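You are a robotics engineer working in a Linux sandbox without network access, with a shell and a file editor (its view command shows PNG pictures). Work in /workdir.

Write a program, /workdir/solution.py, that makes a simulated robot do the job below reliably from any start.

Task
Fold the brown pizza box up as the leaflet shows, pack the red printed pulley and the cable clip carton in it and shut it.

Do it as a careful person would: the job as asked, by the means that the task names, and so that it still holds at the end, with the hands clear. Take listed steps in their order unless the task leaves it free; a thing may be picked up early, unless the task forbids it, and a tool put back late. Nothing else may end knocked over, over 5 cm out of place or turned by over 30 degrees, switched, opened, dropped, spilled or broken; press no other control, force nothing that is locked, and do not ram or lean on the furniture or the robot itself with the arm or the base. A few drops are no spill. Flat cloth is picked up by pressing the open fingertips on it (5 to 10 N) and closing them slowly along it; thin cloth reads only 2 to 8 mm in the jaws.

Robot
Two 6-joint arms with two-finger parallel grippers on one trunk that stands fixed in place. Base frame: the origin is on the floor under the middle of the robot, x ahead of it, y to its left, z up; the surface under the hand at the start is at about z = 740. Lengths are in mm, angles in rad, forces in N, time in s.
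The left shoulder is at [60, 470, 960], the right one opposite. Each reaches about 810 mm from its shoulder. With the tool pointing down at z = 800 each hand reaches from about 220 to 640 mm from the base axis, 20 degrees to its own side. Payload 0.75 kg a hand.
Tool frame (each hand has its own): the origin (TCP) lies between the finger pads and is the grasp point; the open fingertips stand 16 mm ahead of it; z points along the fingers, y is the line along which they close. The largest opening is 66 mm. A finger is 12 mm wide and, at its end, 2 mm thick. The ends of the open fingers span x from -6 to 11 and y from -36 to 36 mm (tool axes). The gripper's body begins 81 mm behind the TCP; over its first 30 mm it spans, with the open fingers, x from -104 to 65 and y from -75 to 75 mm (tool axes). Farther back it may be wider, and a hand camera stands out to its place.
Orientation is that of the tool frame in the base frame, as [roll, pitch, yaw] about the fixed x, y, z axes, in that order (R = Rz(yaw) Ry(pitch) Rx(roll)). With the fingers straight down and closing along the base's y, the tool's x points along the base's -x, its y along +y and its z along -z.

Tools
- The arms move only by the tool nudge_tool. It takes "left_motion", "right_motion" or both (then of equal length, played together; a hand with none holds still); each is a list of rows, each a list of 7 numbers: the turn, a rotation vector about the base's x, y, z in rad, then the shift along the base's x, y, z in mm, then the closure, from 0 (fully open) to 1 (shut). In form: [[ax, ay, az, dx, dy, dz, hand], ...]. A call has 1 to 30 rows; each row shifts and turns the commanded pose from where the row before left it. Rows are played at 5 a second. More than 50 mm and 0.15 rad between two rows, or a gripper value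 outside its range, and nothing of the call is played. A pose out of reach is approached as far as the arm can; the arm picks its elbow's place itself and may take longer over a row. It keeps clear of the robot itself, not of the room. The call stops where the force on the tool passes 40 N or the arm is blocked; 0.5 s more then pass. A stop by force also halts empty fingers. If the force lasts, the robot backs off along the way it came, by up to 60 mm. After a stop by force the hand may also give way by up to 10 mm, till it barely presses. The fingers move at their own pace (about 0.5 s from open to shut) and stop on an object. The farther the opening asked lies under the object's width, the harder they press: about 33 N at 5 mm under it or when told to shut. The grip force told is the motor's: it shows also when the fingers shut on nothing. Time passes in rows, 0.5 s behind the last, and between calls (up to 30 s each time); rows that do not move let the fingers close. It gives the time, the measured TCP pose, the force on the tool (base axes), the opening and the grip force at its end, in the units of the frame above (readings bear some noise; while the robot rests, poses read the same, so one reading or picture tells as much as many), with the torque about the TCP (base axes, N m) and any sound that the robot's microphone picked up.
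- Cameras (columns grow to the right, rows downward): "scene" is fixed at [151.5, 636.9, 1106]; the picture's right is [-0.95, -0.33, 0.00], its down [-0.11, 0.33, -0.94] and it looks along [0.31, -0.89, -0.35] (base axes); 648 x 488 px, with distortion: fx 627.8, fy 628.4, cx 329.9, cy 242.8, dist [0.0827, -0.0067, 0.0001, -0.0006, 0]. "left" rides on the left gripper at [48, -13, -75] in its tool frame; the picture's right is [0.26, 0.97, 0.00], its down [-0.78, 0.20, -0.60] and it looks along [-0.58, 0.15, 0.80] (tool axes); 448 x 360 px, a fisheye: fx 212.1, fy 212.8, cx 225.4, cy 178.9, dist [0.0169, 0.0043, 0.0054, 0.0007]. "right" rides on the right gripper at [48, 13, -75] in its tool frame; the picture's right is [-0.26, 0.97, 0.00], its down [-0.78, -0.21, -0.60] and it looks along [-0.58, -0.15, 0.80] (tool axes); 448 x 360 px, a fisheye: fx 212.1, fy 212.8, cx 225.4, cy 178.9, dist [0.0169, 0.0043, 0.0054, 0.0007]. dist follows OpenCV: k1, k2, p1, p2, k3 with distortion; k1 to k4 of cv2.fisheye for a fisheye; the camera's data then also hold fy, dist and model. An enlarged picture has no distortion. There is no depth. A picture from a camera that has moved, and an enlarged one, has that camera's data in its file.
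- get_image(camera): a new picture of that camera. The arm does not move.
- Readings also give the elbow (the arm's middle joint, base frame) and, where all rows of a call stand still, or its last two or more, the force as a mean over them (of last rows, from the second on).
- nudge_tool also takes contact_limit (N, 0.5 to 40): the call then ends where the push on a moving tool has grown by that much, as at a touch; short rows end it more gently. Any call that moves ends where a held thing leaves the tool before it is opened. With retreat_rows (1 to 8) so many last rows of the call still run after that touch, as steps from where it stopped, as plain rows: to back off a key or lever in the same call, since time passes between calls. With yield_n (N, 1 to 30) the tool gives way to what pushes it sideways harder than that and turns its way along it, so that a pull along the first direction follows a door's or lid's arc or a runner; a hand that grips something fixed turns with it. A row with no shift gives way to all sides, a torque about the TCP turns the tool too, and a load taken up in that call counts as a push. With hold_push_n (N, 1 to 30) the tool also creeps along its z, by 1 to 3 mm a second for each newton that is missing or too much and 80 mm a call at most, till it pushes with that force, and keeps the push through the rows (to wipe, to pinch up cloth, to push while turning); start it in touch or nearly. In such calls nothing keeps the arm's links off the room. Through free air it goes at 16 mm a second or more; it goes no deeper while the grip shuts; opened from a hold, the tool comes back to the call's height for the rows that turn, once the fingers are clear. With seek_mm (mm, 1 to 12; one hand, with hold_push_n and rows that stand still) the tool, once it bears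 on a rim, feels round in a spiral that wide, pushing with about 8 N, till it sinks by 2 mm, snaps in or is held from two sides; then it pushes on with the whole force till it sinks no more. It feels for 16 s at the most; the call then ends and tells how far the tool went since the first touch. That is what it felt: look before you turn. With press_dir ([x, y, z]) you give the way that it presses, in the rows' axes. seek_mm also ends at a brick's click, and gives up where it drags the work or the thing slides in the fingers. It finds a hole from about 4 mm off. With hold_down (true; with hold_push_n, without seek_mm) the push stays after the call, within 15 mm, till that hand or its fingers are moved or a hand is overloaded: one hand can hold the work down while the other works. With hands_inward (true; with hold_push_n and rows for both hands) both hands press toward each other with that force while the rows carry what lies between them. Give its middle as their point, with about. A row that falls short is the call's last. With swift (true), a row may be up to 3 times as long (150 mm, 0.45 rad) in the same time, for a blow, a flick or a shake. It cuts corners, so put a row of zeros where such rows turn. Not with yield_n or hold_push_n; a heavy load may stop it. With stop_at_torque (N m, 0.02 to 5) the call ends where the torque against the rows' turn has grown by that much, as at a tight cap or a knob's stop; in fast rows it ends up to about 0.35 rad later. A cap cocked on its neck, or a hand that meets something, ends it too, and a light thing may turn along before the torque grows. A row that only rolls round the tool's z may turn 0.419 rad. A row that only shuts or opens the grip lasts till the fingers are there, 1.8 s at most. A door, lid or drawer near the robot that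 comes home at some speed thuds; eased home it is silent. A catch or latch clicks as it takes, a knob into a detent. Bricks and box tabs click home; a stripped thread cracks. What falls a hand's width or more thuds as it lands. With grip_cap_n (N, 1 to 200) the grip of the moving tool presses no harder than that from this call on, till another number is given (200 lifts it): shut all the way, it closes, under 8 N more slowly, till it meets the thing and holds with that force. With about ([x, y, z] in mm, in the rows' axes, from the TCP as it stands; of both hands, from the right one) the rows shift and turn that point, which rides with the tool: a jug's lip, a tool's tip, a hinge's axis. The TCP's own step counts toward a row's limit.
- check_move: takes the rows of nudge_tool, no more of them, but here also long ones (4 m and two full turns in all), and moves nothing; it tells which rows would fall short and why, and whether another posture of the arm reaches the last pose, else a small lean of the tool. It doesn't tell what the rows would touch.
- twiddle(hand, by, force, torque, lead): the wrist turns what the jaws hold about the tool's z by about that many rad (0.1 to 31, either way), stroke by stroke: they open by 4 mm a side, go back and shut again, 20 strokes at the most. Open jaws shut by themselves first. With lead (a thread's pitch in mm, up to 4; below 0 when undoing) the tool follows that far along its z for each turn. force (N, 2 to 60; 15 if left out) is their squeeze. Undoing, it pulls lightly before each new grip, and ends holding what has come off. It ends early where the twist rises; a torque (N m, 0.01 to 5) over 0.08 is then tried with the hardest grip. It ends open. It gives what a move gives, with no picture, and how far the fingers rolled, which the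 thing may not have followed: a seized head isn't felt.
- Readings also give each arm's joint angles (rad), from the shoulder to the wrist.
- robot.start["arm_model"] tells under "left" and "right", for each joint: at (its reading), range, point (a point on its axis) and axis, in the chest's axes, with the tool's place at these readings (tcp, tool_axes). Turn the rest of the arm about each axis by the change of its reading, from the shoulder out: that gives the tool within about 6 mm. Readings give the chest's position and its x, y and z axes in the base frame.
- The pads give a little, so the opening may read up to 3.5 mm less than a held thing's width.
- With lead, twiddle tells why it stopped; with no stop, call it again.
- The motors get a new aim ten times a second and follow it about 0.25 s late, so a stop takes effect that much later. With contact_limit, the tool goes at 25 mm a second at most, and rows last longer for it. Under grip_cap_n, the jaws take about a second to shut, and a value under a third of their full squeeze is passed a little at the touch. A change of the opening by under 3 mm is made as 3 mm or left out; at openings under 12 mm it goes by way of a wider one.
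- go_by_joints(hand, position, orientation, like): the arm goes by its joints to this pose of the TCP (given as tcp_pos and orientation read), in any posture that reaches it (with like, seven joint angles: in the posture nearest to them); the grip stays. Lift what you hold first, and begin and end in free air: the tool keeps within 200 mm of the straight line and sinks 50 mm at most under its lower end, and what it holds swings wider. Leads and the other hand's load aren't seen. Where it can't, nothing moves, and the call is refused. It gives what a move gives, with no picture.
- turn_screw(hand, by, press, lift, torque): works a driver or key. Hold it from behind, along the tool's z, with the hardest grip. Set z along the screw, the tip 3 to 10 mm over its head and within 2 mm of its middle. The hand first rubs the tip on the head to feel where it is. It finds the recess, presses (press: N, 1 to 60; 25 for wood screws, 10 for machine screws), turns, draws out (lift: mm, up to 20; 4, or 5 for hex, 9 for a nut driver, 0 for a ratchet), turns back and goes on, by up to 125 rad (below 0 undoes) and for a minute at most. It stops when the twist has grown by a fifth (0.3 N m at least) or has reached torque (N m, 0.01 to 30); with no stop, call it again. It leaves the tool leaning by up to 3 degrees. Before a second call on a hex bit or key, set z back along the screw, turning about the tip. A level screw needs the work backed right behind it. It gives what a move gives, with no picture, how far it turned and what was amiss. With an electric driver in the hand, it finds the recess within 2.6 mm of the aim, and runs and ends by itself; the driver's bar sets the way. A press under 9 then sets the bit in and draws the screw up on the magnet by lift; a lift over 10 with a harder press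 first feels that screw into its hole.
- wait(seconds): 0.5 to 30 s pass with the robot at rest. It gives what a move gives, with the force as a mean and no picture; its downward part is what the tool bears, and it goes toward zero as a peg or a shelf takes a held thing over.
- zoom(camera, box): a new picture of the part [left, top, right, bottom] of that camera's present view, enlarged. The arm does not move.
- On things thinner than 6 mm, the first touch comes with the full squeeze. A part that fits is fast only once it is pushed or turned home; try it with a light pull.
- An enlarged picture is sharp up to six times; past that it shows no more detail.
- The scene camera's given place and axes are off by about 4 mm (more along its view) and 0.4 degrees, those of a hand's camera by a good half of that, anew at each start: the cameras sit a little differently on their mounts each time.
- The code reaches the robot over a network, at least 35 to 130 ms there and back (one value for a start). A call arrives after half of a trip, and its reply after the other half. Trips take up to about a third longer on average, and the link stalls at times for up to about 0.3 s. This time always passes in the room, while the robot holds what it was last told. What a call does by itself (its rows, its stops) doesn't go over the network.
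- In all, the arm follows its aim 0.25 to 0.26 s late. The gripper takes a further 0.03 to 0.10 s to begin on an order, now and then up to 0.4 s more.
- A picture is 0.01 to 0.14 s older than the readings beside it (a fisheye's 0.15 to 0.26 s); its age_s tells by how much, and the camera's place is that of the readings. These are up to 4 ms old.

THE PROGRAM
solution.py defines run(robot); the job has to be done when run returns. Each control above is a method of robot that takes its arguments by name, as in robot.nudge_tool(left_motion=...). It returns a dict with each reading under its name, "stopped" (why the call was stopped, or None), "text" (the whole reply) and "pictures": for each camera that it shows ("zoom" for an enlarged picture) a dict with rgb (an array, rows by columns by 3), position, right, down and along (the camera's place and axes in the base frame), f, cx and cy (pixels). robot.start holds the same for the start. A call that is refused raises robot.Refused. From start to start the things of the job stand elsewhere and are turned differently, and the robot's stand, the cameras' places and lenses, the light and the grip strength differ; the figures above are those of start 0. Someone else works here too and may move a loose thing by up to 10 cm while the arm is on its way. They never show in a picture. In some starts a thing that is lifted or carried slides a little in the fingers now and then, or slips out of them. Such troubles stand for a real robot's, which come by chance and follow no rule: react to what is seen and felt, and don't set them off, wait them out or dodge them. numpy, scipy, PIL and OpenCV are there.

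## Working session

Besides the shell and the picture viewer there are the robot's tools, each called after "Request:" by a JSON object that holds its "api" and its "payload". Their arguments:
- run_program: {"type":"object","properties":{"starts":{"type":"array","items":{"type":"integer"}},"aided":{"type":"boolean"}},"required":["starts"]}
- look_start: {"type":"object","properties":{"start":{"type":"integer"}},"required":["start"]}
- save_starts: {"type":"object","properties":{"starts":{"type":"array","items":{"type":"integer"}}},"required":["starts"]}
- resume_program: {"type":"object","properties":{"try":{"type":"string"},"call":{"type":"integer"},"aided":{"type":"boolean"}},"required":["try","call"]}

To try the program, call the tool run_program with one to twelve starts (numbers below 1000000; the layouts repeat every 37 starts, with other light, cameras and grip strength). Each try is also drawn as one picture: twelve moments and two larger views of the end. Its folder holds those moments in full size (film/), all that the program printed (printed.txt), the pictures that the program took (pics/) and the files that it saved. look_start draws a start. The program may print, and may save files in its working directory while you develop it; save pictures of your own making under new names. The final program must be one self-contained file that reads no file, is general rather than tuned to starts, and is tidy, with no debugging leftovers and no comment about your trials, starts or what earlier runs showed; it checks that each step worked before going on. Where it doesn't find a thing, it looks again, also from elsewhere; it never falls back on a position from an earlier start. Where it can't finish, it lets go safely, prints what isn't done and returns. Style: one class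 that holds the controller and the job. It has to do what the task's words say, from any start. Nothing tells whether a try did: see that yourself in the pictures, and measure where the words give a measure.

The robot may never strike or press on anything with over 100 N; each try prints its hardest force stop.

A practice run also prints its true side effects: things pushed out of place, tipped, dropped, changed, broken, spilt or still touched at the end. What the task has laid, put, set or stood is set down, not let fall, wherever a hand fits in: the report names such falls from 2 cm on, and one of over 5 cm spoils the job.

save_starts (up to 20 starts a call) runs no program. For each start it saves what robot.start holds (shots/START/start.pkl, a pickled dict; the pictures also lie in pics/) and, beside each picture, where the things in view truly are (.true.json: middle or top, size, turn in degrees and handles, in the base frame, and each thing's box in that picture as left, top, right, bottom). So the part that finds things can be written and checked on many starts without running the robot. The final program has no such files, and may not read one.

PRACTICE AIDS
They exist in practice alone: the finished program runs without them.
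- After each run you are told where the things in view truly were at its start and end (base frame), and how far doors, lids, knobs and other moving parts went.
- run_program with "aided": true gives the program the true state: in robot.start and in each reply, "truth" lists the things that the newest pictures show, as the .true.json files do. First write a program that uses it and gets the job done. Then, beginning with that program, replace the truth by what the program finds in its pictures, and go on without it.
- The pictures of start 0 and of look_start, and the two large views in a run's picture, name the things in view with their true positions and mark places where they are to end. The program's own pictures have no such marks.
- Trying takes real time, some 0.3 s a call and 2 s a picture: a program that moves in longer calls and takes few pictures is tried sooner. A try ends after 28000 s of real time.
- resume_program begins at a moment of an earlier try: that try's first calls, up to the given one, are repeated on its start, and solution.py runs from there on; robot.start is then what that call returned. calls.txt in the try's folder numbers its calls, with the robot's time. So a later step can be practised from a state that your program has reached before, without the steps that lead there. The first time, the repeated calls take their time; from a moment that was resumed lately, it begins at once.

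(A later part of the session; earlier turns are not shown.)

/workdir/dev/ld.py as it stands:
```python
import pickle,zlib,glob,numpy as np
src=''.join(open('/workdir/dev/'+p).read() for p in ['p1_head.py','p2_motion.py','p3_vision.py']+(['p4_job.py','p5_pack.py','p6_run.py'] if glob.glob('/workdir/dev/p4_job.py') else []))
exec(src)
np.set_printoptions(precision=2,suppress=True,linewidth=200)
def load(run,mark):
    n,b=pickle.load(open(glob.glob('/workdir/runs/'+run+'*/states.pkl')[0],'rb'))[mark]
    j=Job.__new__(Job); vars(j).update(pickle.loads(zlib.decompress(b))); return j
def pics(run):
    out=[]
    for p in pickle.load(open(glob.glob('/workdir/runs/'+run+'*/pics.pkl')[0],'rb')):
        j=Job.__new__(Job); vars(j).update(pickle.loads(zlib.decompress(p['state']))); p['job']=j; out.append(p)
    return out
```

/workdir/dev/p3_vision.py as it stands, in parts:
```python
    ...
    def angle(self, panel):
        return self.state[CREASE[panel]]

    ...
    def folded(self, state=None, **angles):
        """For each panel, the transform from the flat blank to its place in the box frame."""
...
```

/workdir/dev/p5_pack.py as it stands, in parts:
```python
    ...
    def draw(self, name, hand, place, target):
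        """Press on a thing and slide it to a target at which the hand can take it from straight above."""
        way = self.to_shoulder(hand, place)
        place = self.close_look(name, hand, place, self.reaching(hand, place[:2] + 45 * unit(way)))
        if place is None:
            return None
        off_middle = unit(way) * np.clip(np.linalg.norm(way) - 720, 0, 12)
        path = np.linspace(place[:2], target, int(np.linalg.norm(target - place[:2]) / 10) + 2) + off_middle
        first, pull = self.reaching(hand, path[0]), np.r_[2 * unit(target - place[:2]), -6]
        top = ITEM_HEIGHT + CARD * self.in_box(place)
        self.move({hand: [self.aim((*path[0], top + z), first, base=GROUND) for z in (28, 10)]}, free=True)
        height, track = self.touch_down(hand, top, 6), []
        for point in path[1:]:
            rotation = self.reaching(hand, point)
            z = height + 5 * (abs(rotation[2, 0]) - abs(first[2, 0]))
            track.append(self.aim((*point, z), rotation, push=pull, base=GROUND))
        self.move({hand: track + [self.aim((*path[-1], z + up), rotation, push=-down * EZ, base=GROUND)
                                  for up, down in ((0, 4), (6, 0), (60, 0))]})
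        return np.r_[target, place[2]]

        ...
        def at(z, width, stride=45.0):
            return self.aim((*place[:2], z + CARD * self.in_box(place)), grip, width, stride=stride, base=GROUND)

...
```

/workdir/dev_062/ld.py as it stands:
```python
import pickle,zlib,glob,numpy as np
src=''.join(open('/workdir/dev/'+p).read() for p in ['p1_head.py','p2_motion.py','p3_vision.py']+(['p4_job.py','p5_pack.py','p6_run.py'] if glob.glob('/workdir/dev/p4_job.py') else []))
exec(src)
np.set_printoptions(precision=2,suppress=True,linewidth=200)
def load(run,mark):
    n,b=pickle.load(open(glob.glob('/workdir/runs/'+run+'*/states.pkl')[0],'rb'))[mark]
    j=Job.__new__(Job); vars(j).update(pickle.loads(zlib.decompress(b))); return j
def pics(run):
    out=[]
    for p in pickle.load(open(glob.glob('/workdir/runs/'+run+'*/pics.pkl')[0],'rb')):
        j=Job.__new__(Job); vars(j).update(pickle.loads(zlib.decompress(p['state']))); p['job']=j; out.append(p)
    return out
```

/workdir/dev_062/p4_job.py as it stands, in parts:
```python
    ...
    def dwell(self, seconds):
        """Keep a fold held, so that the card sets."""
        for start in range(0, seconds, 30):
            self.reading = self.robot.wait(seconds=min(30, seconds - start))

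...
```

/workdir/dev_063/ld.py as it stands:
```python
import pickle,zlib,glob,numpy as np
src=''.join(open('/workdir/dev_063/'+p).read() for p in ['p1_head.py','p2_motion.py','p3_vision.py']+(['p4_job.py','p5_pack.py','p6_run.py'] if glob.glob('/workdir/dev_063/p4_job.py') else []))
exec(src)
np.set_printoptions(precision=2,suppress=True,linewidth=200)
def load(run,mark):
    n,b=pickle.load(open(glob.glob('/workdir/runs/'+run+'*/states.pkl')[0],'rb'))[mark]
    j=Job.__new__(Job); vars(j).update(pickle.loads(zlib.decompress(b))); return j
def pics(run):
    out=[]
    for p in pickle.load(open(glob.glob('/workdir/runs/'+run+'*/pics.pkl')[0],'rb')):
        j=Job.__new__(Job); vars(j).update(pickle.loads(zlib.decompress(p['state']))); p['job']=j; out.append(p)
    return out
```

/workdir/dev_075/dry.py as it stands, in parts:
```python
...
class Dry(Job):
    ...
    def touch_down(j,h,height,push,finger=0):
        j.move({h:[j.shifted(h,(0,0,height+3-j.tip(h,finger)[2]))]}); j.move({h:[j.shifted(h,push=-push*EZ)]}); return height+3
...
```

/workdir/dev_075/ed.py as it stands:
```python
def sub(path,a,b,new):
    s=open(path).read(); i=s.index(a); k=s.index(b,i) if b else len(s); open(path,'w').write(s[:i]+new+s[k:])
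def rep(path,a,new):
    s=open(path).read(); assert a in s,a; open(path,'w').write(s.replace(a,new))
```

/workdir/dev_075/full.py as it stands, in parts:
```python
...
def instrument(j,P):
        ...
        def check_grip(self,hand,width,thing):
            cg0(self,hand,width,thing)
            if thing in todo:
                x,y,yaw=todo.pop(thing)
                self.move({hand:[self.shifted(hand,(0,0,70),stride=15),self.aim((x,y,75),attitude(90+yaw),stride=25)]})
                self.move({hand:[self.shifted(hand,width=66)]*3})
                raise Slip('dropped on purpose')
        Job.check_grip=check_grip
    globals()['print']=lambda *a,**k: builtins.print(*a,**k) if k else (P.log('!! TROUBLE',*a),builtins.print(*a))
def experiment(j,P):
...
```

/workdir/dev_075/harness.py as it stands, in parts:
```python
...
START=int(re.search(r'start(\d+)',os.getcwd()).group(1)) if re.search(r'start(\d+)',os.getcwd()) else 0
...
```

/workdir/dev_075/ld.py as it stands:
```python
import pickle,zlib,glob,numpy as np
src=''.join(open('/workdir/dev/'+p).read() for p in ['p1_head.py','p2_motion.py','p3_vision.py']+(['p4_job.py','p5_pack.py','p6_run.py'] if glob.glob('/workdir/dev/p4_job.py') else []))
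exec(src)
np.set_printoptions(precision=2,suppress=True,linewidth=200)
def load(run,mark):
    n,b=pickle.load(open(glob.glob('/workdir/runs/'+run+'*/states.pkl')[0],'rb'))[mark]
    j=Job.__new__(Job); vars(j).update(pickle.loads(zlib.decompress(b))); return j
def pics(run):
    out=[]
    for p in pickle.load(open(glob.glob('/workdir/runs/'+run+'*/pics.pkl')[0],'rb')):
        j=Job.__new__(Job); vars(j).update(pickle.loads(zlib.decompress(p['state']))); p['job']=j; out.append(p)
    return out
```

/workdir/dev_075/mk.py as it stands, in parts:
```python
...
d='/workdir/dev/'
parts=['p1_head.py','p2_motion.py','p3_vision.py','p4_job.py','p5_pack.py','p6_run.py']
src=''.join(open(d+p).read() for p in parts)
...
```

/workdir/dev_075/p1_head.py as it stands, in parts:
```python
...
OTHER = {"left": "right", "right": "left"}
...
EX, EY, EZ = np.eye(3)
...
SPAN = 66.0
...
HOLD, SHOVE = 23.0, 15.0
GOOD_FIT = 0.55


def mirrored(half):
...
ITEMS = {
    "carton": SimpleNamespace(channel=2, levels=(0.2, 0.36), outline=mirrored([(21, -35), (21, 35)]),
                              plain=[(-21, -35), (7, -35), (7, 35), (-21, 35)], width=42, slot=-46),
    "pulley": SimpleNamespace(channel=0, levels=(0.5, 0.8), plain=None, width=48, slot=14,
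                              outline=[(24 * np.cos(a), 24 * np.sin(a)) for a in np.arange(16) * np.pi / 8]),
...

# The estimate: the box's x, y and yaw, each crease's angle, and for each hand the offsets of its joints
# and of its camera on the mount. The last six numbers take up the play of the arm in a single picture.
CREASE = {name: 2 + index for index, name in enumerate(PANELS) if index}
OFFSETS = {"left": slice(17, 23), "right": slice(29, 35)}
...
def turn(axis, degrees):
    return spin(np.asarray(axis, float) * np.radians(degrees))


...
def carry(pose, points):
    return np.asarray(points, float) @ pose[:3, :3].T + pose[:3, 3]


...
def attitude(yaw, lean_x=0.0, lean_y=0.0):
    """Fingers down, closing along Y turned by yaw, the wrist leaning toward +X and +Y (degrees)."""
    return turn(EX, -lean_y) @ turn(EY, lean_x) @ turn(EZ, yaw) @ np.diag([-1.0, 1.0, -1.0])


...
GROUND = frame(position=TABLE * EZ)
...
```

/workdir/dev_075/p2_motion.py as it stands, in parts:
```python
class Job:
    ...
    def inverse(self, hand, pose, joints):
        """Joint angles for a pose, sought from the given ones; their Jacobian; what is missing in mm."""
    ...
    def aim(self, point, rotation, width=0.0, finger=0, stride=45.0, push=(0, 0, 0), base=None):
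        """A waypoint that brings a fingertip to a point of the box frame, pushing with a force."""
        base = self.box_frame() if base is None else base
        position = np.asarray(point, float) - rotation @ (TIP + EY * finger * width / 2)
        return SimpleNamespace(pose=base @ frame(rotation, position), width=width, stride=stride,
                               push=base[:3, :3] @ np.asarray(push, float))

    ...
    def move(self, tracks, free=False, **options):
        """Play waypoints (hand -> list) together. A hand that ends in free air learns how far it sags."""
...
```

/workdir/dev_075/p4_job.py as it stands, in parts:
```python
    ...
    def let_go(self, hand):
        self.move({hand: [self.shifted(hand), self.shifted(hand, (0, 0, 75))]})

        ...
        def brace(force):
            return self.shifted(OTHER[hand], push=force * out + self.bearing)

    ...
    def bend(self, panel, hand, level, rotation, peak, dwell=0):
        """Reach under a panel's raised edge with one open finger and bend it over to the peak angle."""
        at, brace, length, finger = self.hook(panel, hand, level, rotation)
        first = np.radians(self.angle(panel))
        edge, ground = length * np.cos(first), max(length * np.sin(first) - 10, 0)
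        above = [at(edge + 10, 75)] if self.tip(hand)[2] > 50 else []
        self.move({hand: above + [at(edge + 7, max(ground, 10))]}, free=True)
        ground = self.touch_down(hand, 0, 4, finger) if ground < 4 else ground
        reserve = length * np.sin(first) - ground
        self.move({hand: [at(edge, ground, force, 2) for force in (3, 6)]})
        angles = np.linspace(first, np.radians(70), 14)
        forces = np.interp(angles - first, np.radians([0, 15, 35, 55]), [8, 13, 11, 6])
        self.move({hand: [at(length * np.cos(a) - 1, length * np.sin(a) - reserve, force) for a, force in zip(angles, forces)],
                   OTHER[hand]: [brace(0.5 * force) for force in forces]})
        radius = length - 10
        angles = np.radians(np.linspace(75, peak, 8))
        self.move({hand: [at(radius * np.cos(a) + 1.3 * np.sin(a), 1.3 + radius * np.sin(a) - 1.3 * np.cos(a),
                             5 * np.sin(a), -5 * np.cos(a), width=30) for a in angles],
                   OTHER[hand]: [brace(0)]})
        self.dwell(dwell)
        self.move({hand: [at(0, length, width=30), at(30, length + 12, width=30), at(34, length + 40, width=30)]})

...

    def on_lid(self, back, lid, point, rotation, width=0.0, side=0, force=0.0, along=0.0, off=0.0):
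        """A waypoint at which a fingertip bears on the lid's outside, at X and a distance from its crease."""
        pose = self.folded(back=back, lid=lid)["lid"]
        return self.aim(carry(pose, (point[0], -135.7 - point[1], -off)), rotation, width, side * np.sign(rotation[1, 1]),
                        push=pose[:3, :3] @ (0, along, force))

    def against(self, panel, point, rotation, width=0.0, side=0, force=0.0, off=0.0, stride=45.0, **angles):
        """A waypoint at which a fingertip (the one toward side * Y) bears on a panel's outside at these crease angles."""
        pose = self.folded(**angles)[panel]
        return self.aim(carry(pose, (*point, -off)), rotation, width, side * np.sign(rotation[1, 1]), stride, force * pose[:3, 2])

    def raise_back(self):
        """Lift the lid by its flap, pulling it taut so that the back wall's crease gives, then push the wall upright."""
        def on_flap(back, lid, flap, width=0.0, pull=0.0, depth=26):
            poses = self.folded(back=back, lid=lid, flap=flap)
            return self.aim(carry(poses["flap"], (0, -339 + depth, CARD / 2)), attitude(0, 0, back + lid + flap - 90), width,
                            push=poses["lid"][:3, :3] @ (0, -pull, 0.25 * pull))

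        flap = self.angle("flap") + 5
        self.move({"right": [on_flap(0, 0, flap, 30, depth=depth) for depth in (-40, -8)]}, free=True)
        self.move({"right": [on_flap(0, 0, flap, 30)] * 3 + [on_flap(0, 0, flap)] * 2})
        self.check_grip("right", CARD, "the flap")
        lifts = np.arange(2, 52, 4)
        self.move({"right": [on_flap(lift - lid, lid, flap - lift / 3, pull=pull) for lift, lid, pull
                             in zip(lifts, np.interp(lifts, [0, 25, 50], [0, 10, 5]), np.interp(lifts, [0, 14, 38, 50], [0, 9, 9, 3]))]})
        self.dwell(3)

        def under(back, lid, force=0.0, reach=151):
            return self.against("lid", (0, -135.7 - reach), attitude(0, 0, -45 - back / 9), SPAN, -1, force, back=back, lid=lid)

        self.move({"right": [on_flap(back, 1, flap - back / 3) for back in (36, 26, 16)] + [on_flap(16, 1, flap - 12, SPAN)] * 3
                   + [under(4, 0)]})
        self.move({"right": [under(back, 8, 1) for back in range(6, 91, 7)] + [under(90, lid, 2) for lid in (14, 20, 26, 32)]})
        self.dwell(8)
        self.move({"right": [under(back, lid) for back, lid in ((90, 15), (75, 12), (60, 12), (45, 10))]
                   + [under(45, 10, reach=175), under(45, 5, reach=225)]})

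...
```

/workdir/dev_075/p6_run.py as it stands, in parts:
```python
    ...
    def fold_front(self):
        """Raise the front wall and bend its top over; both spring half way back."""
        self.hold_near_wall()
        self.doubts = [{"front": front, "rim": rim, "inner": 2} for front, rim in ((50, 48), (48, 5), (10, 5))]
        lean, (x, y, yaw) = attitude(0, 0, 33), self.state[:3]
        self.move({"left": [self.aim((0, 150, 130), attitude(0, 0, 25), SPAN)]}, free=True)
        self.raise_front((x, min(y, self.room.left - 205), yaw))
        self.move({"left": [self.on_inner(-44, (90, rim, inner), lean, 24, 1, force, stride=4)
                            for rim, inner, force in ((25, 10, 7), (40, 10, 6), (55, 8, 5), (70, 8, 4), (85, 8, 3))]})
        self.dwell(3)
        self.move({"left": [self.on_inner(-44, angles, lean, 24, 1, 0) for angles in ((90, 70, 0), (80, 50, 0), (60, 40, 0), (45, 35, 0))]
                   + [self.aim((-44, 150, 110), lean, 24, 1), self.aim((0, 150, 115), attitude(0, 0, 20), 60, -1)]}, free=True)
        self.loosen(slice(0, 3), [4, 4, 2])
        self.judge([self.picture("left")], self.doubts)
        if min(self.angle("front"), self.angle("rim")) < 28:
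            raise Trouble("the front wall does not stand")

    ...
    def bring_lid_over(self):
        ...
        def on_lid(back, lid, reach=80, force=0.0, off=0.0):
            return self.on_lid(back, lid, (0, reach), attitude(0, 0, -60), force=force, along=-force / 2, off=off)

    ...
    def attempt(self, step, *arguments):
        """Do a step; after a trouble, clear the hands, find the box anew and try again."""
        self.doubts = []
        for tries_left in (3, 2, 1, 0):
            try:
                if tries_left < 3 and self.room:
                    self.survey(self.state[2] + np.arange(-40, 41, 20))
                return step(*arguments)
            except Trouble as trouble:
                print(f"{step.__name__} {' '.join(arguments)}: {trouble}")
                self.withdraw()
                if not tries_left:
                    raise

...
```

```bash
cd /workdir/dev; sed "s/CAP/0.2/;s/WEIGHT/2/" /tmp/p3_ink.py > p3_vision.py; grep -h "== room" ../runs/075*/log.txt | sed 's/np.float64//g;s/namespace//' | cut -c1-90; sed -n 76,290p p3_vision.py
```

```text
== room (near=np.int64(200), left=np.int64(250), right=np.int64(-420))
== room (near=np.int64(200), left=np.int64(212), right=np.int64(-464))
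== room (near=np.int64(200), left=np.int64(202), right=np.int64(-470))
== room (near=np.int64(200), left=np.int64(204), right=np.int64(-470))
== room (near=np.int64(200), left=np.int64(308), right=np.int64(-372))
== room (near=np.int64(200), left=np.int64(204), right=np.int64(-470))
== room (near=np.int64(200), left=np.int64(308), right=np.int64(-370))
== room (near=np.int64(200), left=np.int64(304), right=np.int64(-374))
== room (near=np.int64(200), left=np.int64(252), right=np.int64(-424))
== room (near=np.int64(200), left=np.int64(256), right=np.int64(-422))
== room (near=np.int64(200), left=np.int64(250), right=np.int64(-428))
== room (near=np.int64(200), left=np.int64(308), right=np.int64(-368))

    def in_camera(self, view, names, points, state):
        """Points of the flat blank, each on its named panel, in the camera's axes."""
        to_camera, placed = self.box_to_camera(view, state), np.empty_like(points)
        for name, pose in self.folded(state).items():
            placed[names == name] = carry(to_camera @ pose, points[names == name])
        return placed

    def rings(self, state=None, heights=(0, CARD)):
        """The outlines of the panels' faces in the box frame."""
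        return np.array([carry(pose, np.c_[RINGS[name], np.full(len(RINGS[name]), height)])
                         for name, pose in self.folded(state).items() for height in heights])

    def box_mask(self, view, state=None):
        """Where the box shows in the picture, by the estimate."""
        pixels = project(view.lens, carry(self.box_to_camera(view, state), self.rings(state)))
        return painted(view.brown.shape, pixels).astype(np.float32)

    def silhouette(self, view, state):
        """Points of the box's outline against its background: panel, point of the blank, pixel, normal."""
        names = np.concatenate([[name] * len(edges) for name, edges in EDGES.items()])
        points, tangents, outward = np.concatenate(list(EDGES.values())).transpose(1, 0, 2)

        def pixels_of(places):
            return project(view.lens, self.in_camera(view, names, places, state))

        pixels = pixels_of(points)
        normals = (pixels_of(points + tangents) - pixels)[:, ::-1] * (1, -1)
        long_enough = np.linalg.norm(normals, axis=1) > 0.15
        normals /= np.linalg.norm(normals, axis=1)[:, None] + 1e-9
        mask = self.box_mask(view, state)
        normals *= np.where(sample(mask, (pixels + 5 * normals)[None])[0]
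                            > sample(mask, (pixels - 5 * normals)[None])[0], -1, 1)[:, None]
        outer_face = np.sign(((pixels_of(points + EZ) - pixels) * normals).sum(1))
        points = points + np.outer(outer_face, EZ) * CARD / 2
        pixels = pixels_of(points)
        across = pixels[:, None] + normals[:, None] * np.array([-3, 2, 4])[:, None]
        inside, beside, beyond = sample(mask, across).T
        keep = (inside > 0.5) & (beside < 0.1) & (beyond < 0.1) & long_enough & (sample(view.usable, across).min(1) > 0.99)
        return names[keep], points[keep], pixels[keep], normals[keep]

    def fit(self, view, reaches, measure):
        """Refine the estimate on edges that measure(state, reach) finds; returns the share that fits."""
        self.spread[PLAY], self.spread[:, PLAY], self.state[PLAY] = 0, 0, 0
        self.loosen(PLAY, [0.5] * 3 + [0.003] * 3)
        prior, state, knowledge = self.state, self.state.copy(), np.linalg.inv(self.spread)
        steps = np.r_[[0.05] * 17, [1e-4] * 6 + [0.05] * 3 + [1e-4] * 3 + [1e-4] * 6 + [0.05] * 3 + [1e-4] * 3,
                      [0.05] * 3 + [1e-4] * 3]
        active = np.r_[:17, OFFSETS[view.hand], MOUNT[view.hand], PLAY]
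        for reach in reaches:
            residuals, expected = measure(state, reach)
            misfit = residuals(state)
            if len(misfit) < 12:
                return 0.0
            slopes = np.zeros((len(misfit), len(state)))
            for index in active:
                slopes[:, index] = (residuals(state + np.eye(len(state))[index] * steps[index]) - misfit) / steps[index]
            change = np.zeros(len(state))
            for _ in range(5):
                weights = 1 / (1 + ((misfit + slopes @ change) / (reach / 5)) ** 2) / max(1.0, reach / 4) ** 2
                normal = knowledge + slopes.T @ (slopes * weights[:, None])
                change = -np.linalg.solve(normal, slopes.T @ (weights * misfit) + knowledge @ (state - prior))
            state = state + change
        share = np.sum(np.abs(residuals(state)) < 1.2) / expected
        if share > GOOD_FIT:
            self.state, self.spread = state, np.linalg.inv(normal)
        return share

    def fit_box(self, view, reach=12):
        def measure(state, reach):
            names, points, pixels, normals = self.silhouette(view, state)
            if not len(names):
                return lambda _: np.zeros(0), 1
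            offsets, clear = strongest_step(view.brown, view.usable, pixels, normals, reach, 0.09, 1.0)
            edges = pixels + normals * offsets[:, None]
            return (lambda trial: ((project(view.lens, self.in_camera(view, names, points, trial)) - edges)
                                   * normals).sum(1)[clear]), len(names)

        self.loosen(OFFSETS[view.hand], [0.001, 0.0015, 0.0015, 0.004, 0.004, 0.006])
        return self.fit(view, [r for r in (28, 20, 12, 8, 5, 3) if r <= reach], measure)

    def gauge(self, view, panel, angles):
        """Of these angles, the one at which a panel's free edges lie on the picture's edges, and how well they do."""
        _, crease, axis, _ = PANELS[panel]
        edges = EDGES[panel][np.abs((EDGES[panel][:, 0, :2] - crease) @ np.cross(EZ, axis)[:2]) > 8]
        to_camera, scores = self.box_to_camera(view), []
        for angle in angles:
            pose = to_camera @ self.folded(**{panel: angle})[panel]
            pixels, ahead = (project(view.lens, carry(pose, points)) for points in (edges[:, 0], edges[:, 0] + edges[:, 1]))
            normals = (ahead - pixels)[:, ::-1] * (1, -1)
            lengths = np.linalg.norm(normals, axis=1)
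            line = pixels[:, None] + (normals / (lengths[:, None] + 1e-9))[:, None] * np.arange(-4, 4.1)[:, None]
            light, brown = sample(view.light, line), sample(view.brown, line)
            step = np.maximum(np.abs(light[:, 3:] - light[:, :-3]) / 0.25, np.abs(brown[:, 3:] - brown[:, :-3]) / 0.2)
            clear = np.clip(step * (1 - (np.arange(6) - 2.5) ** 2 / 25), 0, 1).max(1)
            scores.append(np.sum((clear - 0.45) * np.minimum(lengths, 1.5) * (sample(view.usable, line).min(1) > 0.99)))
        scores = np.array(scores) / len(edges)
        best = scores.argmax()
        near = (np.abs(angles - angles[best]) < 10) * np.clip(scores - 0.8 * scores[best], 0, None) + 1e-9 * (angles == angles[best])
        return np.average(angles, weights=near), scores[best]

    def fit_fingers(self, view):
        """Find the camera's place on its mount from the outline of the open fingers."""
        back, lines = np.arange(2, 34, 2.0), []
        for sign in (-1, 1):
            half, middle = view.width / 2, (4, sign * (view.width / 2 + 4), -4)
            for x, y, z in ((9 + 0.21 * back, half + 1.2 + 0.46 * back, 16 - back),
                            (-1 - 0.385 * back, half + 0.083 * back, 16 - back),
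                            (np.arange(1.0, 8), np.full(7, half), np.full(7, 16))):
                line = np.c_[x, sign * y, z]
                lines.append(np.stack([line, line + (line[1] - line[0]), np.tile(middle, (len(line), 1))]))
        lines = np.concatenate(lines, 1)

        def pixels_of(points, state):
            return project(view.lens, carry(np.linalg.inv(nudged(view.mount, state[MOUNT[view.hand]])), points))

        def measure(state, reach):
            pixels, ahead, inside = pixels_of(lines, state)
            normals = (ahead - pixels)[:, ::-1] * (1, -1)
            normals *= (np.sign(((pixels - inside) * normals).sum(1)) / np.linalg.norm(normals, axis=1))[:, None]
            level = cv2.GaussianBlur(view.rgb.mean(2), (0, 0), 0.6) / np.percentile(view.rgb.mean(2), 80)
            offsets, clear = strongest_step(-level, np.ones_like(level), pixels, normals, reach, 0.15)
            edges = pixels + normals * offsets[:, None]
            return (lambda trial: ((pixels_of(lines[0], trial) - edges) * normals).sum(1)[clear]), len(pixels)

        return self.fit(view, (12, 8, 5, 3), measure)

    def from_above(self, view, image, height, low, high, cell):
        """An image laid out on a level plane: rows run along the base's x, columns along its y."""
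        x, y = np.meshgrid(np.arange(low[0], high[0], cell), np.arange(low[1], high[1], cell), indexing="ij")
        plane = np.stack([x, y, np.full(x.shape, TABLE + height)], -1)
        return sample(image, project(view.lens, carry(np.linalg.inv(self.camera(view)), plane)))

    def table_tint(self, view):
        brown, seen = (self.from_above(view, image, 0, (260, -250), (640, 250), 5) for image in (view.brown, view.usable))
        return np.percentile(brown[seen > 0.99], 15) if (seen > 0.99).any() else np.median(view.brown)

    def coverage(self, views):
        """A function that tells how well the box at a place, folded as the estimate has it, covers what looks like card."""
        rings, laid_out = self.rings(heights=(0,))[:, ::2], []
        for view in views:
            tint = view.brown - self.table_tint(view)
            evidence = np.clip((tint - 0.2) / 0.1, -1, 1) * view.usable * np.where(tint > 1, -1, 1)
            laid_out.append((view.lens, np.linalg.inv(self.camera(view)), np.ascontiguousarray(evidence[::4, ::4])))
        card = sum(evidence.clip(0).sum() for _, _, evidence in laid_out) + 1

        def score(place):
            box = self.box_frame(place)
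            return sum(evidence[painted(evidence.shape, project(lens, carry(to_camera @ box, rings)) / 4) > 0].sum()
                       for lens, to_camera, evidence in laid_out) / card

        return score

    def find_box(self, views, yaws):
        """Search the table for the box at about these yaws, and let the estimate start from the best place."""
        covered = self.coverage(views)

        def score(place):
            return covered(place) if min(yaws) - 15 < place[2] < max(yaws) + 15 else -np.inf

        grid = sorted(product(range(260, 541, 40), range(-200, 281, 40), yaws), key=score)
        self.state[:3] = max((climb(score, place, np.ones(3), (16, 8, 4, 2)) for place in grid[-6:]), key=score)
        self.loosen(slice(0, 3), [40, 40, 10])

    def measure_room(self, views):
        """Where the table's orange edging runs near the robot and to the left, and the caddy stands to the right."""
        low, high, orange, teal = np.array([150, -600]), np.array([620, 560]), 0, 0
        for view in views:
            red, green, blue = np.log(view.rgb).transpose(2, 0, 1)
            edging = (view.brown - self.table_tint(view) > 0.6) & (red - green < 0.6)
            caddy = (green - red > 0.5) & (green - blue > -0.3)
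            orange = np.maximum(orange, self.from_above(view, edging * view.usable, 0, low, high, 2))
            teal = np.maximum(teal, self.from_above(view, caddy * view.usable, 0, low, high, 2))
        x, y = np.arange(low[0], high[0], 2), np.arange(low[1], high[1], 2)
        near = x[((orange[:, abs(y) < 350] > 0.5).sum(1) > 12) & (x < 320)]
        left = y[((orange[x > 320] > 0.5).sum(0) > 12) & (y > 100)]
        right = y[((teal > 0.5).sum(0) > 12) & (y < -150)]
        return SimpleNamespace(near=near.max(initial=200), left=left.min(initial=450), right=right.max(initial=-500))

    def look(self, hand, reach=12):
        """Take a picture and bring the estimate up to date with it."""
        view = self.picture(hand)
        self.loosen(slice(0, 3), [2, 2, 0.7])
        if self.fit_box(view, reach) <= GOOD_FIT:
            raise Trouble("the box does not look as expected")
        return view

    def judge(self, views, guesses, yaws=()):
        """Adopt the guess of crease angles that fits the pictures best and return its index. With yaws, search anew."""
        before, outcomes = (self.state, self.spread), []
        for guess in guesses:
            self.state, self.spread = before[0].copy(), before[1].copy()
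            self.expect(guess, 8)
            self.loosen(slice(0, 3), [3, 3, 1.5])
            if len(yaws):
                self.find_box(views, yaws)
            shares = [self.fit_box(view, 28 if len(yaws) else 20) for view in views]
            strayed = max((abs(self.angle(panel) - angle) for panel, angle in guess.items()), default=0)
            merit = np.mean(shares) + 2 * self.coverage(views)(self.state[:3]) - (strayed / 50) ** 2
            outcomes.append((max(shares) > GOOD_FIT, merit, self.state, self.spread))
        best = max(range(len(outcomes)), key=lambda index: outcomes[index][:2])
        if not outcomes[best][0]:
            self.state, self.spread = before
            raise Trouble("the box does not look as expected")
        self.state, self.spread = outcomes[best][2:]
        return best

    def read_crease(self, view, panel, low, high):
        """A crease's angle, measured anew if the picture shows the panel's edges clearly."""
        angle, clarity = self.gauge(view, panel, np.arange(low, high, 2.0))
        if clarity > 0.22:
            self.expect({panel: angle}, 3)
        return self.angle(panel)

    def find_item(self, view, name, floor=0.0):
```

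```bash
cd /workdir; python3 - <<'E'
import json,glob,numpy as np
R=[]
for s in range(20):
    T={}
    for f in glob.glob('shots/%d/**/*.true.json'%s,recursive=True)+glob.glob('shots/%d/*.true.json'%s):
        d=json.load(open(f)); d=d if isinstance(d,list) else d.get('things',d)
        for t in d: T[t['name']]=t
    o=[]
    for k in ('cable clip carton','red printed pulley'):
        if k in T:
            c=np.array(T[k]['centre']); o.append('%s(%d,%d)%d'%(k[0],c[0],c[1],np.hypot(c[0]-60,470-abs(c[1]))))
    print(s,*o,end=' | ')
    if s%3==2: print()
print(); print(sorted(T))
E
cat dev/t17.py; cd dev; python3 t17.py 2>&1 | tail -12
```

```text
0 c(602,-98)657 r(580,16)690 | 1 c(587,59)668 r(596,-76)665 | 2 c(584,223)579 r(619,-61)692 | 
3 c(568,125)614 r(544,-101)608 | 4 c(595,-26)695 r(605,107)654 | 5 c(542,-112)600 r(557,130)602 | 
6 c(628,-110)672 r(646,85)701 | 7 c(635,-68)701 r(644,136)672 | 8 c(531,-121)586 r(575,106)630 | 
9 c(612,-105)661 r(570,-9)687 | 10 c(538,-215)541 r(548,37)652 | 11 c(575,118)623 r(586,10)698 | 
12 c(573,-159)599 r(637,84)694 | 13 c(559,-170)582 r(570,86)638 | 14 c(594,150)622 r(580,-26)683 | 
15 c(570,-207)573 r(573,210)575 | 16 c(568,-115)619 r(574,167)596 | 17 c(585,87)649 r(581,-8)696 | 
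18 c(669,-176)676 r(565,172)586 | 19 c(609,235)597 r(573,145)607 | 
['black thumb nut', 'brown pizza box', 'brown pizza box back wall', 'brown pizza box front wall', 'brown pizza box inner wall', 'brown pizza box inside', 'brown pizza box left front ear', 'brown pizza box left side', 'brown pizza box right back ear', 'brown pizza box right front ear', 'brown pizza box right lid wing', 'brown pizza box right side', 'brown pizza box wall top', 'cable clip carton', 'red printed pulley', 'red scrap tray']
# jumps of the items and the box between pictures
from ld import *
import sys
for f in sorted(glob.glob('/workdir/runs/%s*'%sys.argv[1])):
    run=f.split('/')[-1]; last={}; out=[]
    for n,r,_ in pickle.load(open(f+'/raw.pkl','rb')):
        for t in r.get('truth') or []:
            if t['name'] in('cable clip carton','red printed pulley'):
                c=np.array(t['centre']); k=t['name'][0]
                if k not in last or (np.linalg.norm(c-last[k])>8 and len(out)<14 and max(c[0],last[k][0])>460): out.append('%s%d[%d %d %d]'%(k,n,*c)); last[k]=c
    print(run[3:],*out)
Traceback (most recent call last):
  File "/workdir/dev/t17.py", line 4, in <module>
    for f in sorted(glob.glob('/workdir/runs/%s*'%sys.argv[1])):
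                                                  ~~~~~~~~^^^
IndexError: list index out of range
```

```bash
cd /workdir/dev; python3 - <<'E'
from ed import *
sub('p4_job.py','''        ground = self.touch_down(hand, 0, 4, finger) if ground < 4 else ground''','''        self.dwell(dwell)
        self.move({hand: [at(0, length''','''        ground = self.touch_down(hand, 0, 9, finger) if ground < 4 else ground
        reserve, firmness = length * np.sin(first) - ground, np.interp(self.angle(panel), [12, 25], [1, 0.3])
        self.move({hand: [at(edge, ground, firmness * force, 2) for force in (3, 6)]})
        angles = np.linspace(first, np.radians(70), 14)
        forces = firmness * np.interp(angles - first, np.radians([0, 15, 35, 55]), [8, 13, 11, 6])
        self.move({hand: [at(length * np.cos(a) - 1, length * np.sin(a) - reserve, force) for a, force in zip(angles, forces)],
                   OTHER[hand]: [brace(0.5 * force) for force in forces]})
        radius = length - 10
        angles, widths = np.radians(np.linspace(75, peak, 8)), (SPAN, SPAN, 54, 42, 30, 30, 30, 30)
        self.move({hand: [at(radius * np.cos(a) + 1.3 * np.sin(a), 1.3 + radius * np.sin(a) - 1.3 * np.cos(a),
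                             5 * np.sin(a), -5 * np.cos(a), width=width) for a, width in zip(angles, widths)],
                   OTHER[hand]: [brace(0)]})
''')
sub('p4_job.py','    def on_lid(self','    def raise_back','''    def on_lid(self, back, lid, reach, rotation, width=0.0, force=0.0, along=0.0, off=0.0):
        """A waypoint at which the finger on the back wall's side bears on the lid's outside, this far from its crease."""
        pose = self.folded(back=back, lid=lid)["lid"]
        return self.aim(carry(pose, (0, -135.7 - reach, -off)), rotation, width, -1, push=pose[:3, :3] @ (0, along, force))

''')
rep('p4_job.py','''self.against("lid", (0, -135.7 - reach), attitude(0, 0, -45 - back / 9), SPAN, -1, force, back=back, lid=lid)''','''self.on_lid(back, lid, reach, attitude(0, 0, -45 - back / 9), SPAN, force)''')
rep('p4_job.py','the finger on the back wall\'s side bears','the finger toward -Y bears')
rep('p6_run.py','self.on_lid(back, lid, (0, reach), attitude(0, 0, -60)','self.on_lid(back, lid, reach, attitude(0, 0, -60)')
rep('p6_run.py','self.room.left - 205','self.room.left - 218')
rep('p6_run.py','for tries_left in (3, 2, 1, 0):','for tries in range(1, TRIES + 1):')
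rep('p6_run.py','if tries_left < 3 and self.room:','if tries > 1 and self.room:')
rep('p6_run.py','if not tries_left:','if tries == TRIES:')
rep('p1_head.py','GOOD_FIT = 0.55\n','GOOD_FIT = 0.55\nTRIES = 5\n')
rep('p5_pack.py','''        height, track = self.touch_down(hand, top, 6), []
''','''        height, track = self.touch_down(hand, top, 6), []
        if height < top - 5:
            self.let_go(hand)
            return None
''')
s=open('p1_head.py').read()
a=s.index('    "carton": SimpleNamespace'); b=s.index('    "pulley": SimpleNamespace'); c=s.index('}\n\n# The estimate')
open('p1_head.py','w').write(s[:a]+s[b:c]+s[a:b]+s[c:])
E
grep -n "ITEMS = {" -A6 p1_head.py; grep -n "on_lid\|against" p*.py | cut -c1-170; python3 -c "
import numpy as np
exec(open('p1_head.py').read())
print(attitude(0,0,-45)[1,1],attitude(0,0,-60)[1,1])"; cat dry.py | head -60; cat mk.py
```

```text
66:ITEMS = {
67-    "pulley": SimpleNamespace(channel=0, levels=(0.5, 0.8), plain=None, width=48, slot=14,
68-                              outline=[(24 * np.cos(a), 24 * np.sin(a)) for a in np.arange(16) * np.pi / 8]),
69-    "carton": SimpleNamespace(channel=2, levels=(0.2, 0.36), outline=mirrored([(21, -35), (21, 35)]),
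70-                              plain=[(-21, -35), (7, -35), (7, 35), (-21, 35)], width=42, slot=-46),
71-}
72-
p3_vision.py:95:        """Points of the box's outline against its background: panel, point of the blank, pixel, normal."""
p4_job.py:183:    def on_lid(self, back, lid, reach, rotation, width=0.0, force=0.0, along=0.0, off=0.0):
p4_job.py:205:            return self.on_lid(back, lid, reach, attitude(0, 0, -45 - back / 9), SPAN, force)
p6_run.py:245:        def on_lid(back, lid, reach=80, force=0.0, off=0.0):
p6_run.py:246:            return self.on_lid(back, lid, reach, attitude(0, 0, -60), force=force, along=-force / 2, off=off)
p6_run.py:249:        self.move({"right": [on_lid(back, lid, reach, off=off) for reach, off in ((190, 60), (110, 40), (80, 10))]}, free=True)
p6_run.py:250:        self.move({"right": [on_lid(up, max(over, lid), force=2) for up, over in ((55, 18), (65, 22), (75, 26), (85, 30), (90, 35))]},
p6_run.py:252:        self.move({"right": [on_lid(90, over, force=2) for over in (max(42, lid), max(50, lid), 56)]}, free=True)
p6_run.py:262:        self.move({"right": [on_lid(90, 56, off=15), self.aim((0, -100, 90), attitude(0, 0, -55)), self.aim((0, -108, 46), behind)]},
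0.7071067811865476 0.5000000000000001
#!/usr/bin/env python3
# dry run with ideal arms and stubbed senses: exceptions, reach, joint limits, hand-to-hand gaps
import sys
from col import *
GAP='g' in sys.argv[1:]
class Mock:
    class Refused(Exception): pass
    def __init__(s): s.start=pickle.load(open('/workdir/shots/2/start.pkl','rb')); s.n=0; s.t=0; s.notes={}
    def reply(s):
        r=dict(s.j.reading); r.update(stopped=None,text='click' if s.cap==8 else ''); return r
    def wait(s,seconds): assert .5<=seconds<=30; s.n+=1; s.t+=seconds; return s.reply()
    cap=200
    def nudge_tool(s,left_motion=None,right_motion=None,grip_cap_n=None):
        s.n+=1; s.cap=grip_cap_n or s.cap; r=s.reply(); rows={'left':left_motion,'right':right_motion}; N=len(left_motion or right_motion); s.t+=.2*N+.6
        assert 1<=N<=30
        for i in range(N):
            for h in HANDS:
                if not rows[h]: continue
                row=np.array(rows[h][i]); assert np.linalg.norm(row[:3])<=.15 and np.linalg.norm(row[3:6])<=50 and 0<=row[6]<=1,row
                s.cmd[h]=nudged(s.cmd[h],np.r_[row[3:6],row[:3]]); s.w[h]=66*(1-row[6])
                s.q[h],_,miss=s.j.inverse(h,s.cmd[h],s.q[h]); lim=s.j.arms[h].limits
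                m=min((s.q[h]-lim[:,0]).min(),(lim[:,1]-s.q[h]).min())
                if miss>1 or m<.04: s.note(h+' limit',m if miss<1 else -miss,s.q[h].round(2))
                reach=np.linalg.norm(carry(s.cmd[h],(0,0,-200))-(60,470*OUTWARD[h],960))
                if reach>592: s.note(h+' reach',-round(reach),'')
            if GAP and (i%2 or i==N-1):
                P={h:{k:carry(s.cmd[h],v[::3]) for k,v in hand_parts(h,s.w[h]).items()} for h in HANDS}
                if np.linalg.norm(s.cmd['left'][:3,3]-s.cmd['right'][:3,3])<330:
                    g=gap(P['left'],P['right'])
                    if g[0]<22: s.note('gap',g[0],g[1:])
        for h in HANDS:
            r[h+'_tcp_pos']=s.cmd[h][:3,3].copy(); r[h+'_orientation']=Rotation.from_matrix(s.cmd[h][:3,:3]).as_euler('xyz')
            q=np.zeros(7); q[JOINTS]=s.q[h]; r[h+'_joint angles']=q; r[h+'_gripper_width']=max(s.w[h],s.held[h]); r[h+'_force']=np.array([0,0,s.fz[h]])
        return r
    def note(s,k,v,x):
        import traceback
        where='/'.join(f.name for f in traceback.extract_stack() if f.filename=='<string>' and f.name not in('move','attempt'))
        k=(where,k)
        if k not in s.notes or v<s.notes[k][0]: s.notes[k]=(v,x)
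class Dry(Job):
    def learn_sag(j,h): pass
    def picture(j,h): j.robot.n+=1; return SimpleNamespace(hand=h)
    def look(j,h,reach=12): return j.picture(h)
    def judge(j,views,guesses,yaws=()): j.expect(guesses[0],1); return 0
    def read_crease(j,v,p,lo,hi): return j.angle(p)
    def measure_room(j,v): return j.given
    def check_grip(j,h,w,t): j.robot.held[h]=w if 'wall' in t and h=='right' else 0; j.reading[h+'_gripper_width']=w
    def lag(j,h): return np.zeros(3)
    def touch_down(j,h,height,push,finger=0):
        j.move({h:[j.shifted(h,(0,0,height+3-j.tip(h,finger)[2]))]}); j.move({h:[j.shifted(h,push=-push*EZ)]}); return height+3
    def hold(j,h,point,rot):
        j.move({h:[j.aim((*point,z),rot) for z in(75,6)]}); j.bearing=-24*EZ; j.move({h:[j.shifted(h,push=j.bearing)]}); j.robot.held[h]=0
    def find_item(j,v,name,floor=0.,yaws=()):
        if floor: return 1,np.r_[j.state[:2],0]
        j.k=getattr(j,'k',0)+1
        return (0.1 if 'S' in sys.argv and j.k<11 else 1),j.items[name].copy()
    def draw(j,name,h,place,target):
        j.items[name]=Job.draw(j,name,h,place,target); return j.items[name]
    def bend(j,panel,*a): Job.bend(j,panel,*a)
CASES=[((387,10,13),(200,206,-472),((587,59,10),(596,-76,0))),((439,204,-7),(230,406,-272),((635,-68,69),(644,136,0))),((337,-21,-7),(200,256,-422),((531,-121,119),(610,10,0))),((424,-28,40),(230,206,-472),((660,-200,156),(646,230,0))),((387,10,13),(200,206,-472),((640,10,10),(632,-2,0))),((387,10,13),(200,206,-472),((300,40,50),(395,-50,0)))]
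#!/usr/bin/env python3
# usage: mk.py experiment.py [run_prefix[,run_prefix..] mark]
import sys,pickle,base64,os,glob
d='/workdir/dev/'
parts=['p1_head.py','p2_motion.py','p3_vision.py','p4_job.py','p5_pack.py','p6_run.py']
src=''.join(open(d+p).read() for p in parts)
res={}
if len(sys.argv)>2:
    for pre in sys.argv[2].split(','):
        for f in sorted(glob.glob('/workdir/runs/'+pre+'*/states.pkl')):
            S=pickle.load(open(f,'rb'))
            if sys.argv[3] not in S: continue
            n,b=S[sys.argv[3]]; name=f.split('/')[-2]
            res[int(name.split('start')[1].split('_')[0])]=(n,base64.b64encode(b).decode(),int(sys.argv[3][1:]) if sys.argv[3][1:].isdigit() else 0); print('resume',name,'call',n)
src+='\nRESUMES=%r\nCALL_LIMIT=400\nSIM_LIMIT=700\n'%(res,)+open(d+'harness.py').read()+'RESUME=RESUMES.get(START) if len(RESUMES)!=1 else list(RESUMES.values())[0]\n'+''.join('%s=%s\n'%(k,os.environ[k]) for k in('LAST','DBG','TRIES','DROP') if k in os.environ)+open(d+sys.argv[1]).read()
compile(src,'s','exec'); open('/workdir/solution.py','w').write(src)
```

```bash
cd /workdir/dev; cat > t29.py <<'E'
from ld import *
j=load('075_start51','s11')
print(j.arms['left'].points[0], j.arms['left'].limits.T)
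for lean,z in ((42.5,22),(44,22),(48,8),(52,8),(55,8)):
    for heading in (-38,-25):
        u=np.array([np.cos(np.radians(heading)),np.sin(np.radians(heading))])
        rot=turn(EZ,heading)@attitude(0,-lean); q=j.arms['left'].home.copy(); last=None
        for d in range(560,800,2):
            p=j.arms['left'].points[0][:2]+d*u
            q,_,miss=j.inverse('left',j.aim((*p,z),rot,base=GROUND).pose,q); lim=j.arms['left'].limits
            ok=miss<.5 and (q>=lim[:,0]).all() and (q<=lim[:,1]).all()
            if ok: last=(d,q.round(2))
        print(lean,heading,last)
E
python3 t29.py; /workdir/cl 071_start44 320 345 170 | head -50
```

```text
[ 60.2 470.1 912.1] [[-3.05 -1.82  0.03 -3.05  0.1  -3.05]
 [ 3.05  1.22  3.11  3.05  2.2   3.05]]
42.5 -38 (732, array([ 0.66,  1.21,  0.65, -0.  ,  0.54, -0.  ]))
42.5 -25 (732, array([ 0.44,  1.21,  0.65, -0.  ,  0.54, -0.  ]))
44 -38 (736, array([ 0.66,  1.22,  0.65, -0.  ,  0.51, -0.  ]))
44 -25 (736, array([ 0.44,  1.22,  0.65, -0.  ,  0.51, -0.  ]))
48 -38 (738, array([ 0.66,  1.22,  0.74, -0.  ,  0.35, -0.  ]))
48 -25 (738, array([ 0.44,  1.22,  0.74, -0.  ,  0.35, -0.  ]))
52 -38 (742, array([ 0.66,  1.21,  0.79, -0.  ,  0.23, -0.  ]))
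52 -25 (742, array([ 0.44,  1.21,  0.79, -0.  ,  0.23, -0.  ]))
55 -38 (746, array([ 0.66,  1.22,  0.81, -0.  ,  0.16, -0.  ]))
55 -25 None
#320 pic left
 item pulley 0.83 [642 135 0] ([644.0, 136.0, 748], -147.0, 0)
#321 542s R[195 160 157] lag[1 -3 -3] F[3 -4 1] w66
#322 543s
#323 pic right
 item pulley 0.67 [646 142 0] ([644.0, 136.0, 748], -147.0, 0)
#324 546s L[-146 263 67] lag[4 -2 0] F[0 1 1] w66
#325 547s
#326 pic left
 item pulley 0.86 [665 220 0] ([666.0, 216.0, 748], -144.0, 0)
#327 549s L[-182 169 160] lag[4 0 -0] F[4 6 -2] w66
#328 550s L[-184 168 159] lag[2 -2 -1] F[4 6 0] w66
#329 551s
#330 pic left
 item carton 0.81 [631 -70 156] ([635.0, -68.0, 748], 69.0, 0)
#331 552s R[193 166 159] lag[-1 3 -0] F[-1 1 1] w66
#332 553s
#333 pic right
 item carton 0.86 [634 -65 158] ([635.0, -68.0, 748], 69.0, 0)
#334 556s R[98 246 58] lag[1 -4 -2] F[-1 1 1] w66
#335 557s
#336 pic right
 item carton 0.85 [632 -67 158] ([635.0, -68.0, 748], 69.0, 0)
#337 559s R[70 280 24] lag[-3 -6 -3] F[4 -6 2] w0
#338 560s R[70 285 22] lag[-3 -2 -2] F[5 -8 6] w0
#339 561s R[69 285 22] lag[-4 -1 -0] F[5 -7 8] w0
#340 562s R[69 285 22] lag[0 0 0] F[4 -7 3] w0
 touch r err -0.7
#341 564s R[65 297 22] lag[-1 0 -1] F[6 -9 10] w0
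== flip 0 lean 44 z 22.3 moved 11.296416598475561
#342 565s R[69 297 38] lag[3 1 -9] F[-6 8 -2] w0
#343 566s R[66 301 33] lag[-3 2 6] F[-1 1 2] w0
#344 567s R[69 298 22] lag[0 0 -2] F[0 -1 5] w0
#345 568s R[69 299 22] lag[0 0 0] F[2 -4 7] w0
```

```bash
cd /workdir/dev; python3 - <<'E'
from ed import *
rep('p5_pack.py','np.clip(np.linalg.norm(way) - 720, 0, 12)','np.clip(np.linalg.norm(way) - 720, 0, 17)')
rep('full.py',"    globals()['print']","""    if START in (75,77):
        b0=Job.bend; seen=set()
        def bend(self,panel,hand,level,rotation,peak,dwell=0):
            if panel not in seen and panel!='flap': seen.add(panel); peak,dwell=(78 if START==75 else 98),0
            b0(self,panel,hand,level,rotation,peak,dwell)
        Job.bend=bend
    globals()['print']""")
E
python3 dry.py g 2>&1 | tail -30; ./mk.py full.py
```

```text
(387, 10, 13) calls 327 time 524
    fold_wall/fold_up/crack gap 7 ('finger', 'cam')
    fold_wall/fold_up/bend gap 8 ('finger', 'cam')
    fold_back_ears/fold_ears/sweep_ear gap 19 ('bracket', 'cam')
    fold_front gap 18 ('finger', 'cam')
    fold_wing/fold_up/crack gap 3 ('bracket', 'cam')
    fold_wing/fold_up/let_go gap 19 ('bracket', 'cam')
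    fold_wing/fold_up/bend gap 9 ('bracket', 'cam')
    fold_flap/fold_up/crack gap 12 ('rail', 'finger')
    fold_flap/fold_up/bend gap 17 ('rail', 'finger')
(439, 204, -7) calls 327 time 524
    fold_wall/fold_up/crack gap 7 ('finger', 'cam')
    fold_wall/fold_up/bend gap 8 ('finger', 'cam')
    fold_back_ears/fold_ears/sweep_ear gap 21 ('bracket', 'cam')
    fold_front gap 19 ('finger', 'cam')
    fold_wing/fold_up/crack gap 3 ('bracket', 'cam')
    fold_wing/fold_up/let_go gap 19 ('bracket', 'cam')
    fold_wing/fold_up/bend gap 9 ('bracket', 'cam')
    fold_flap/fold_up/crack gap 12 ('rail', 'finger')
    fold_flap/fold_up/bend gap 17 ('rail', 'finger')
```

```bash
cd /workdir/dev; python3 dry.py 2>&1 | tail -30; mkdir -p /tmp/cur; cp p*.py /tmp/cur/; cp ../dev_075/p4_job.py ../dev_075/p6_run.py .; python3 dry.py g 2>&1 | grep bend | head -3; cp /tmp/cur/p*.py .; ./mk.py full.py
```

```text
(387, 10, 13) calls 327 time 524
(439, 204, -7) calls 327 time 524
(337, -21, -7) calls 327 time 521
(424, -28, 40) calls 327 time 528
(387, 10, 13) calls 327 time 526
(387, 10, 13) calls 327 time 518
    fold_wall/fold_up/bend gap 8 ('finger', 'cam')
    fold_wing/fold_up/bend gap 9 ('bracket', 'cam')
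    fold_flap/fold_up/bend gap 17 ('rail', 'finger')
```

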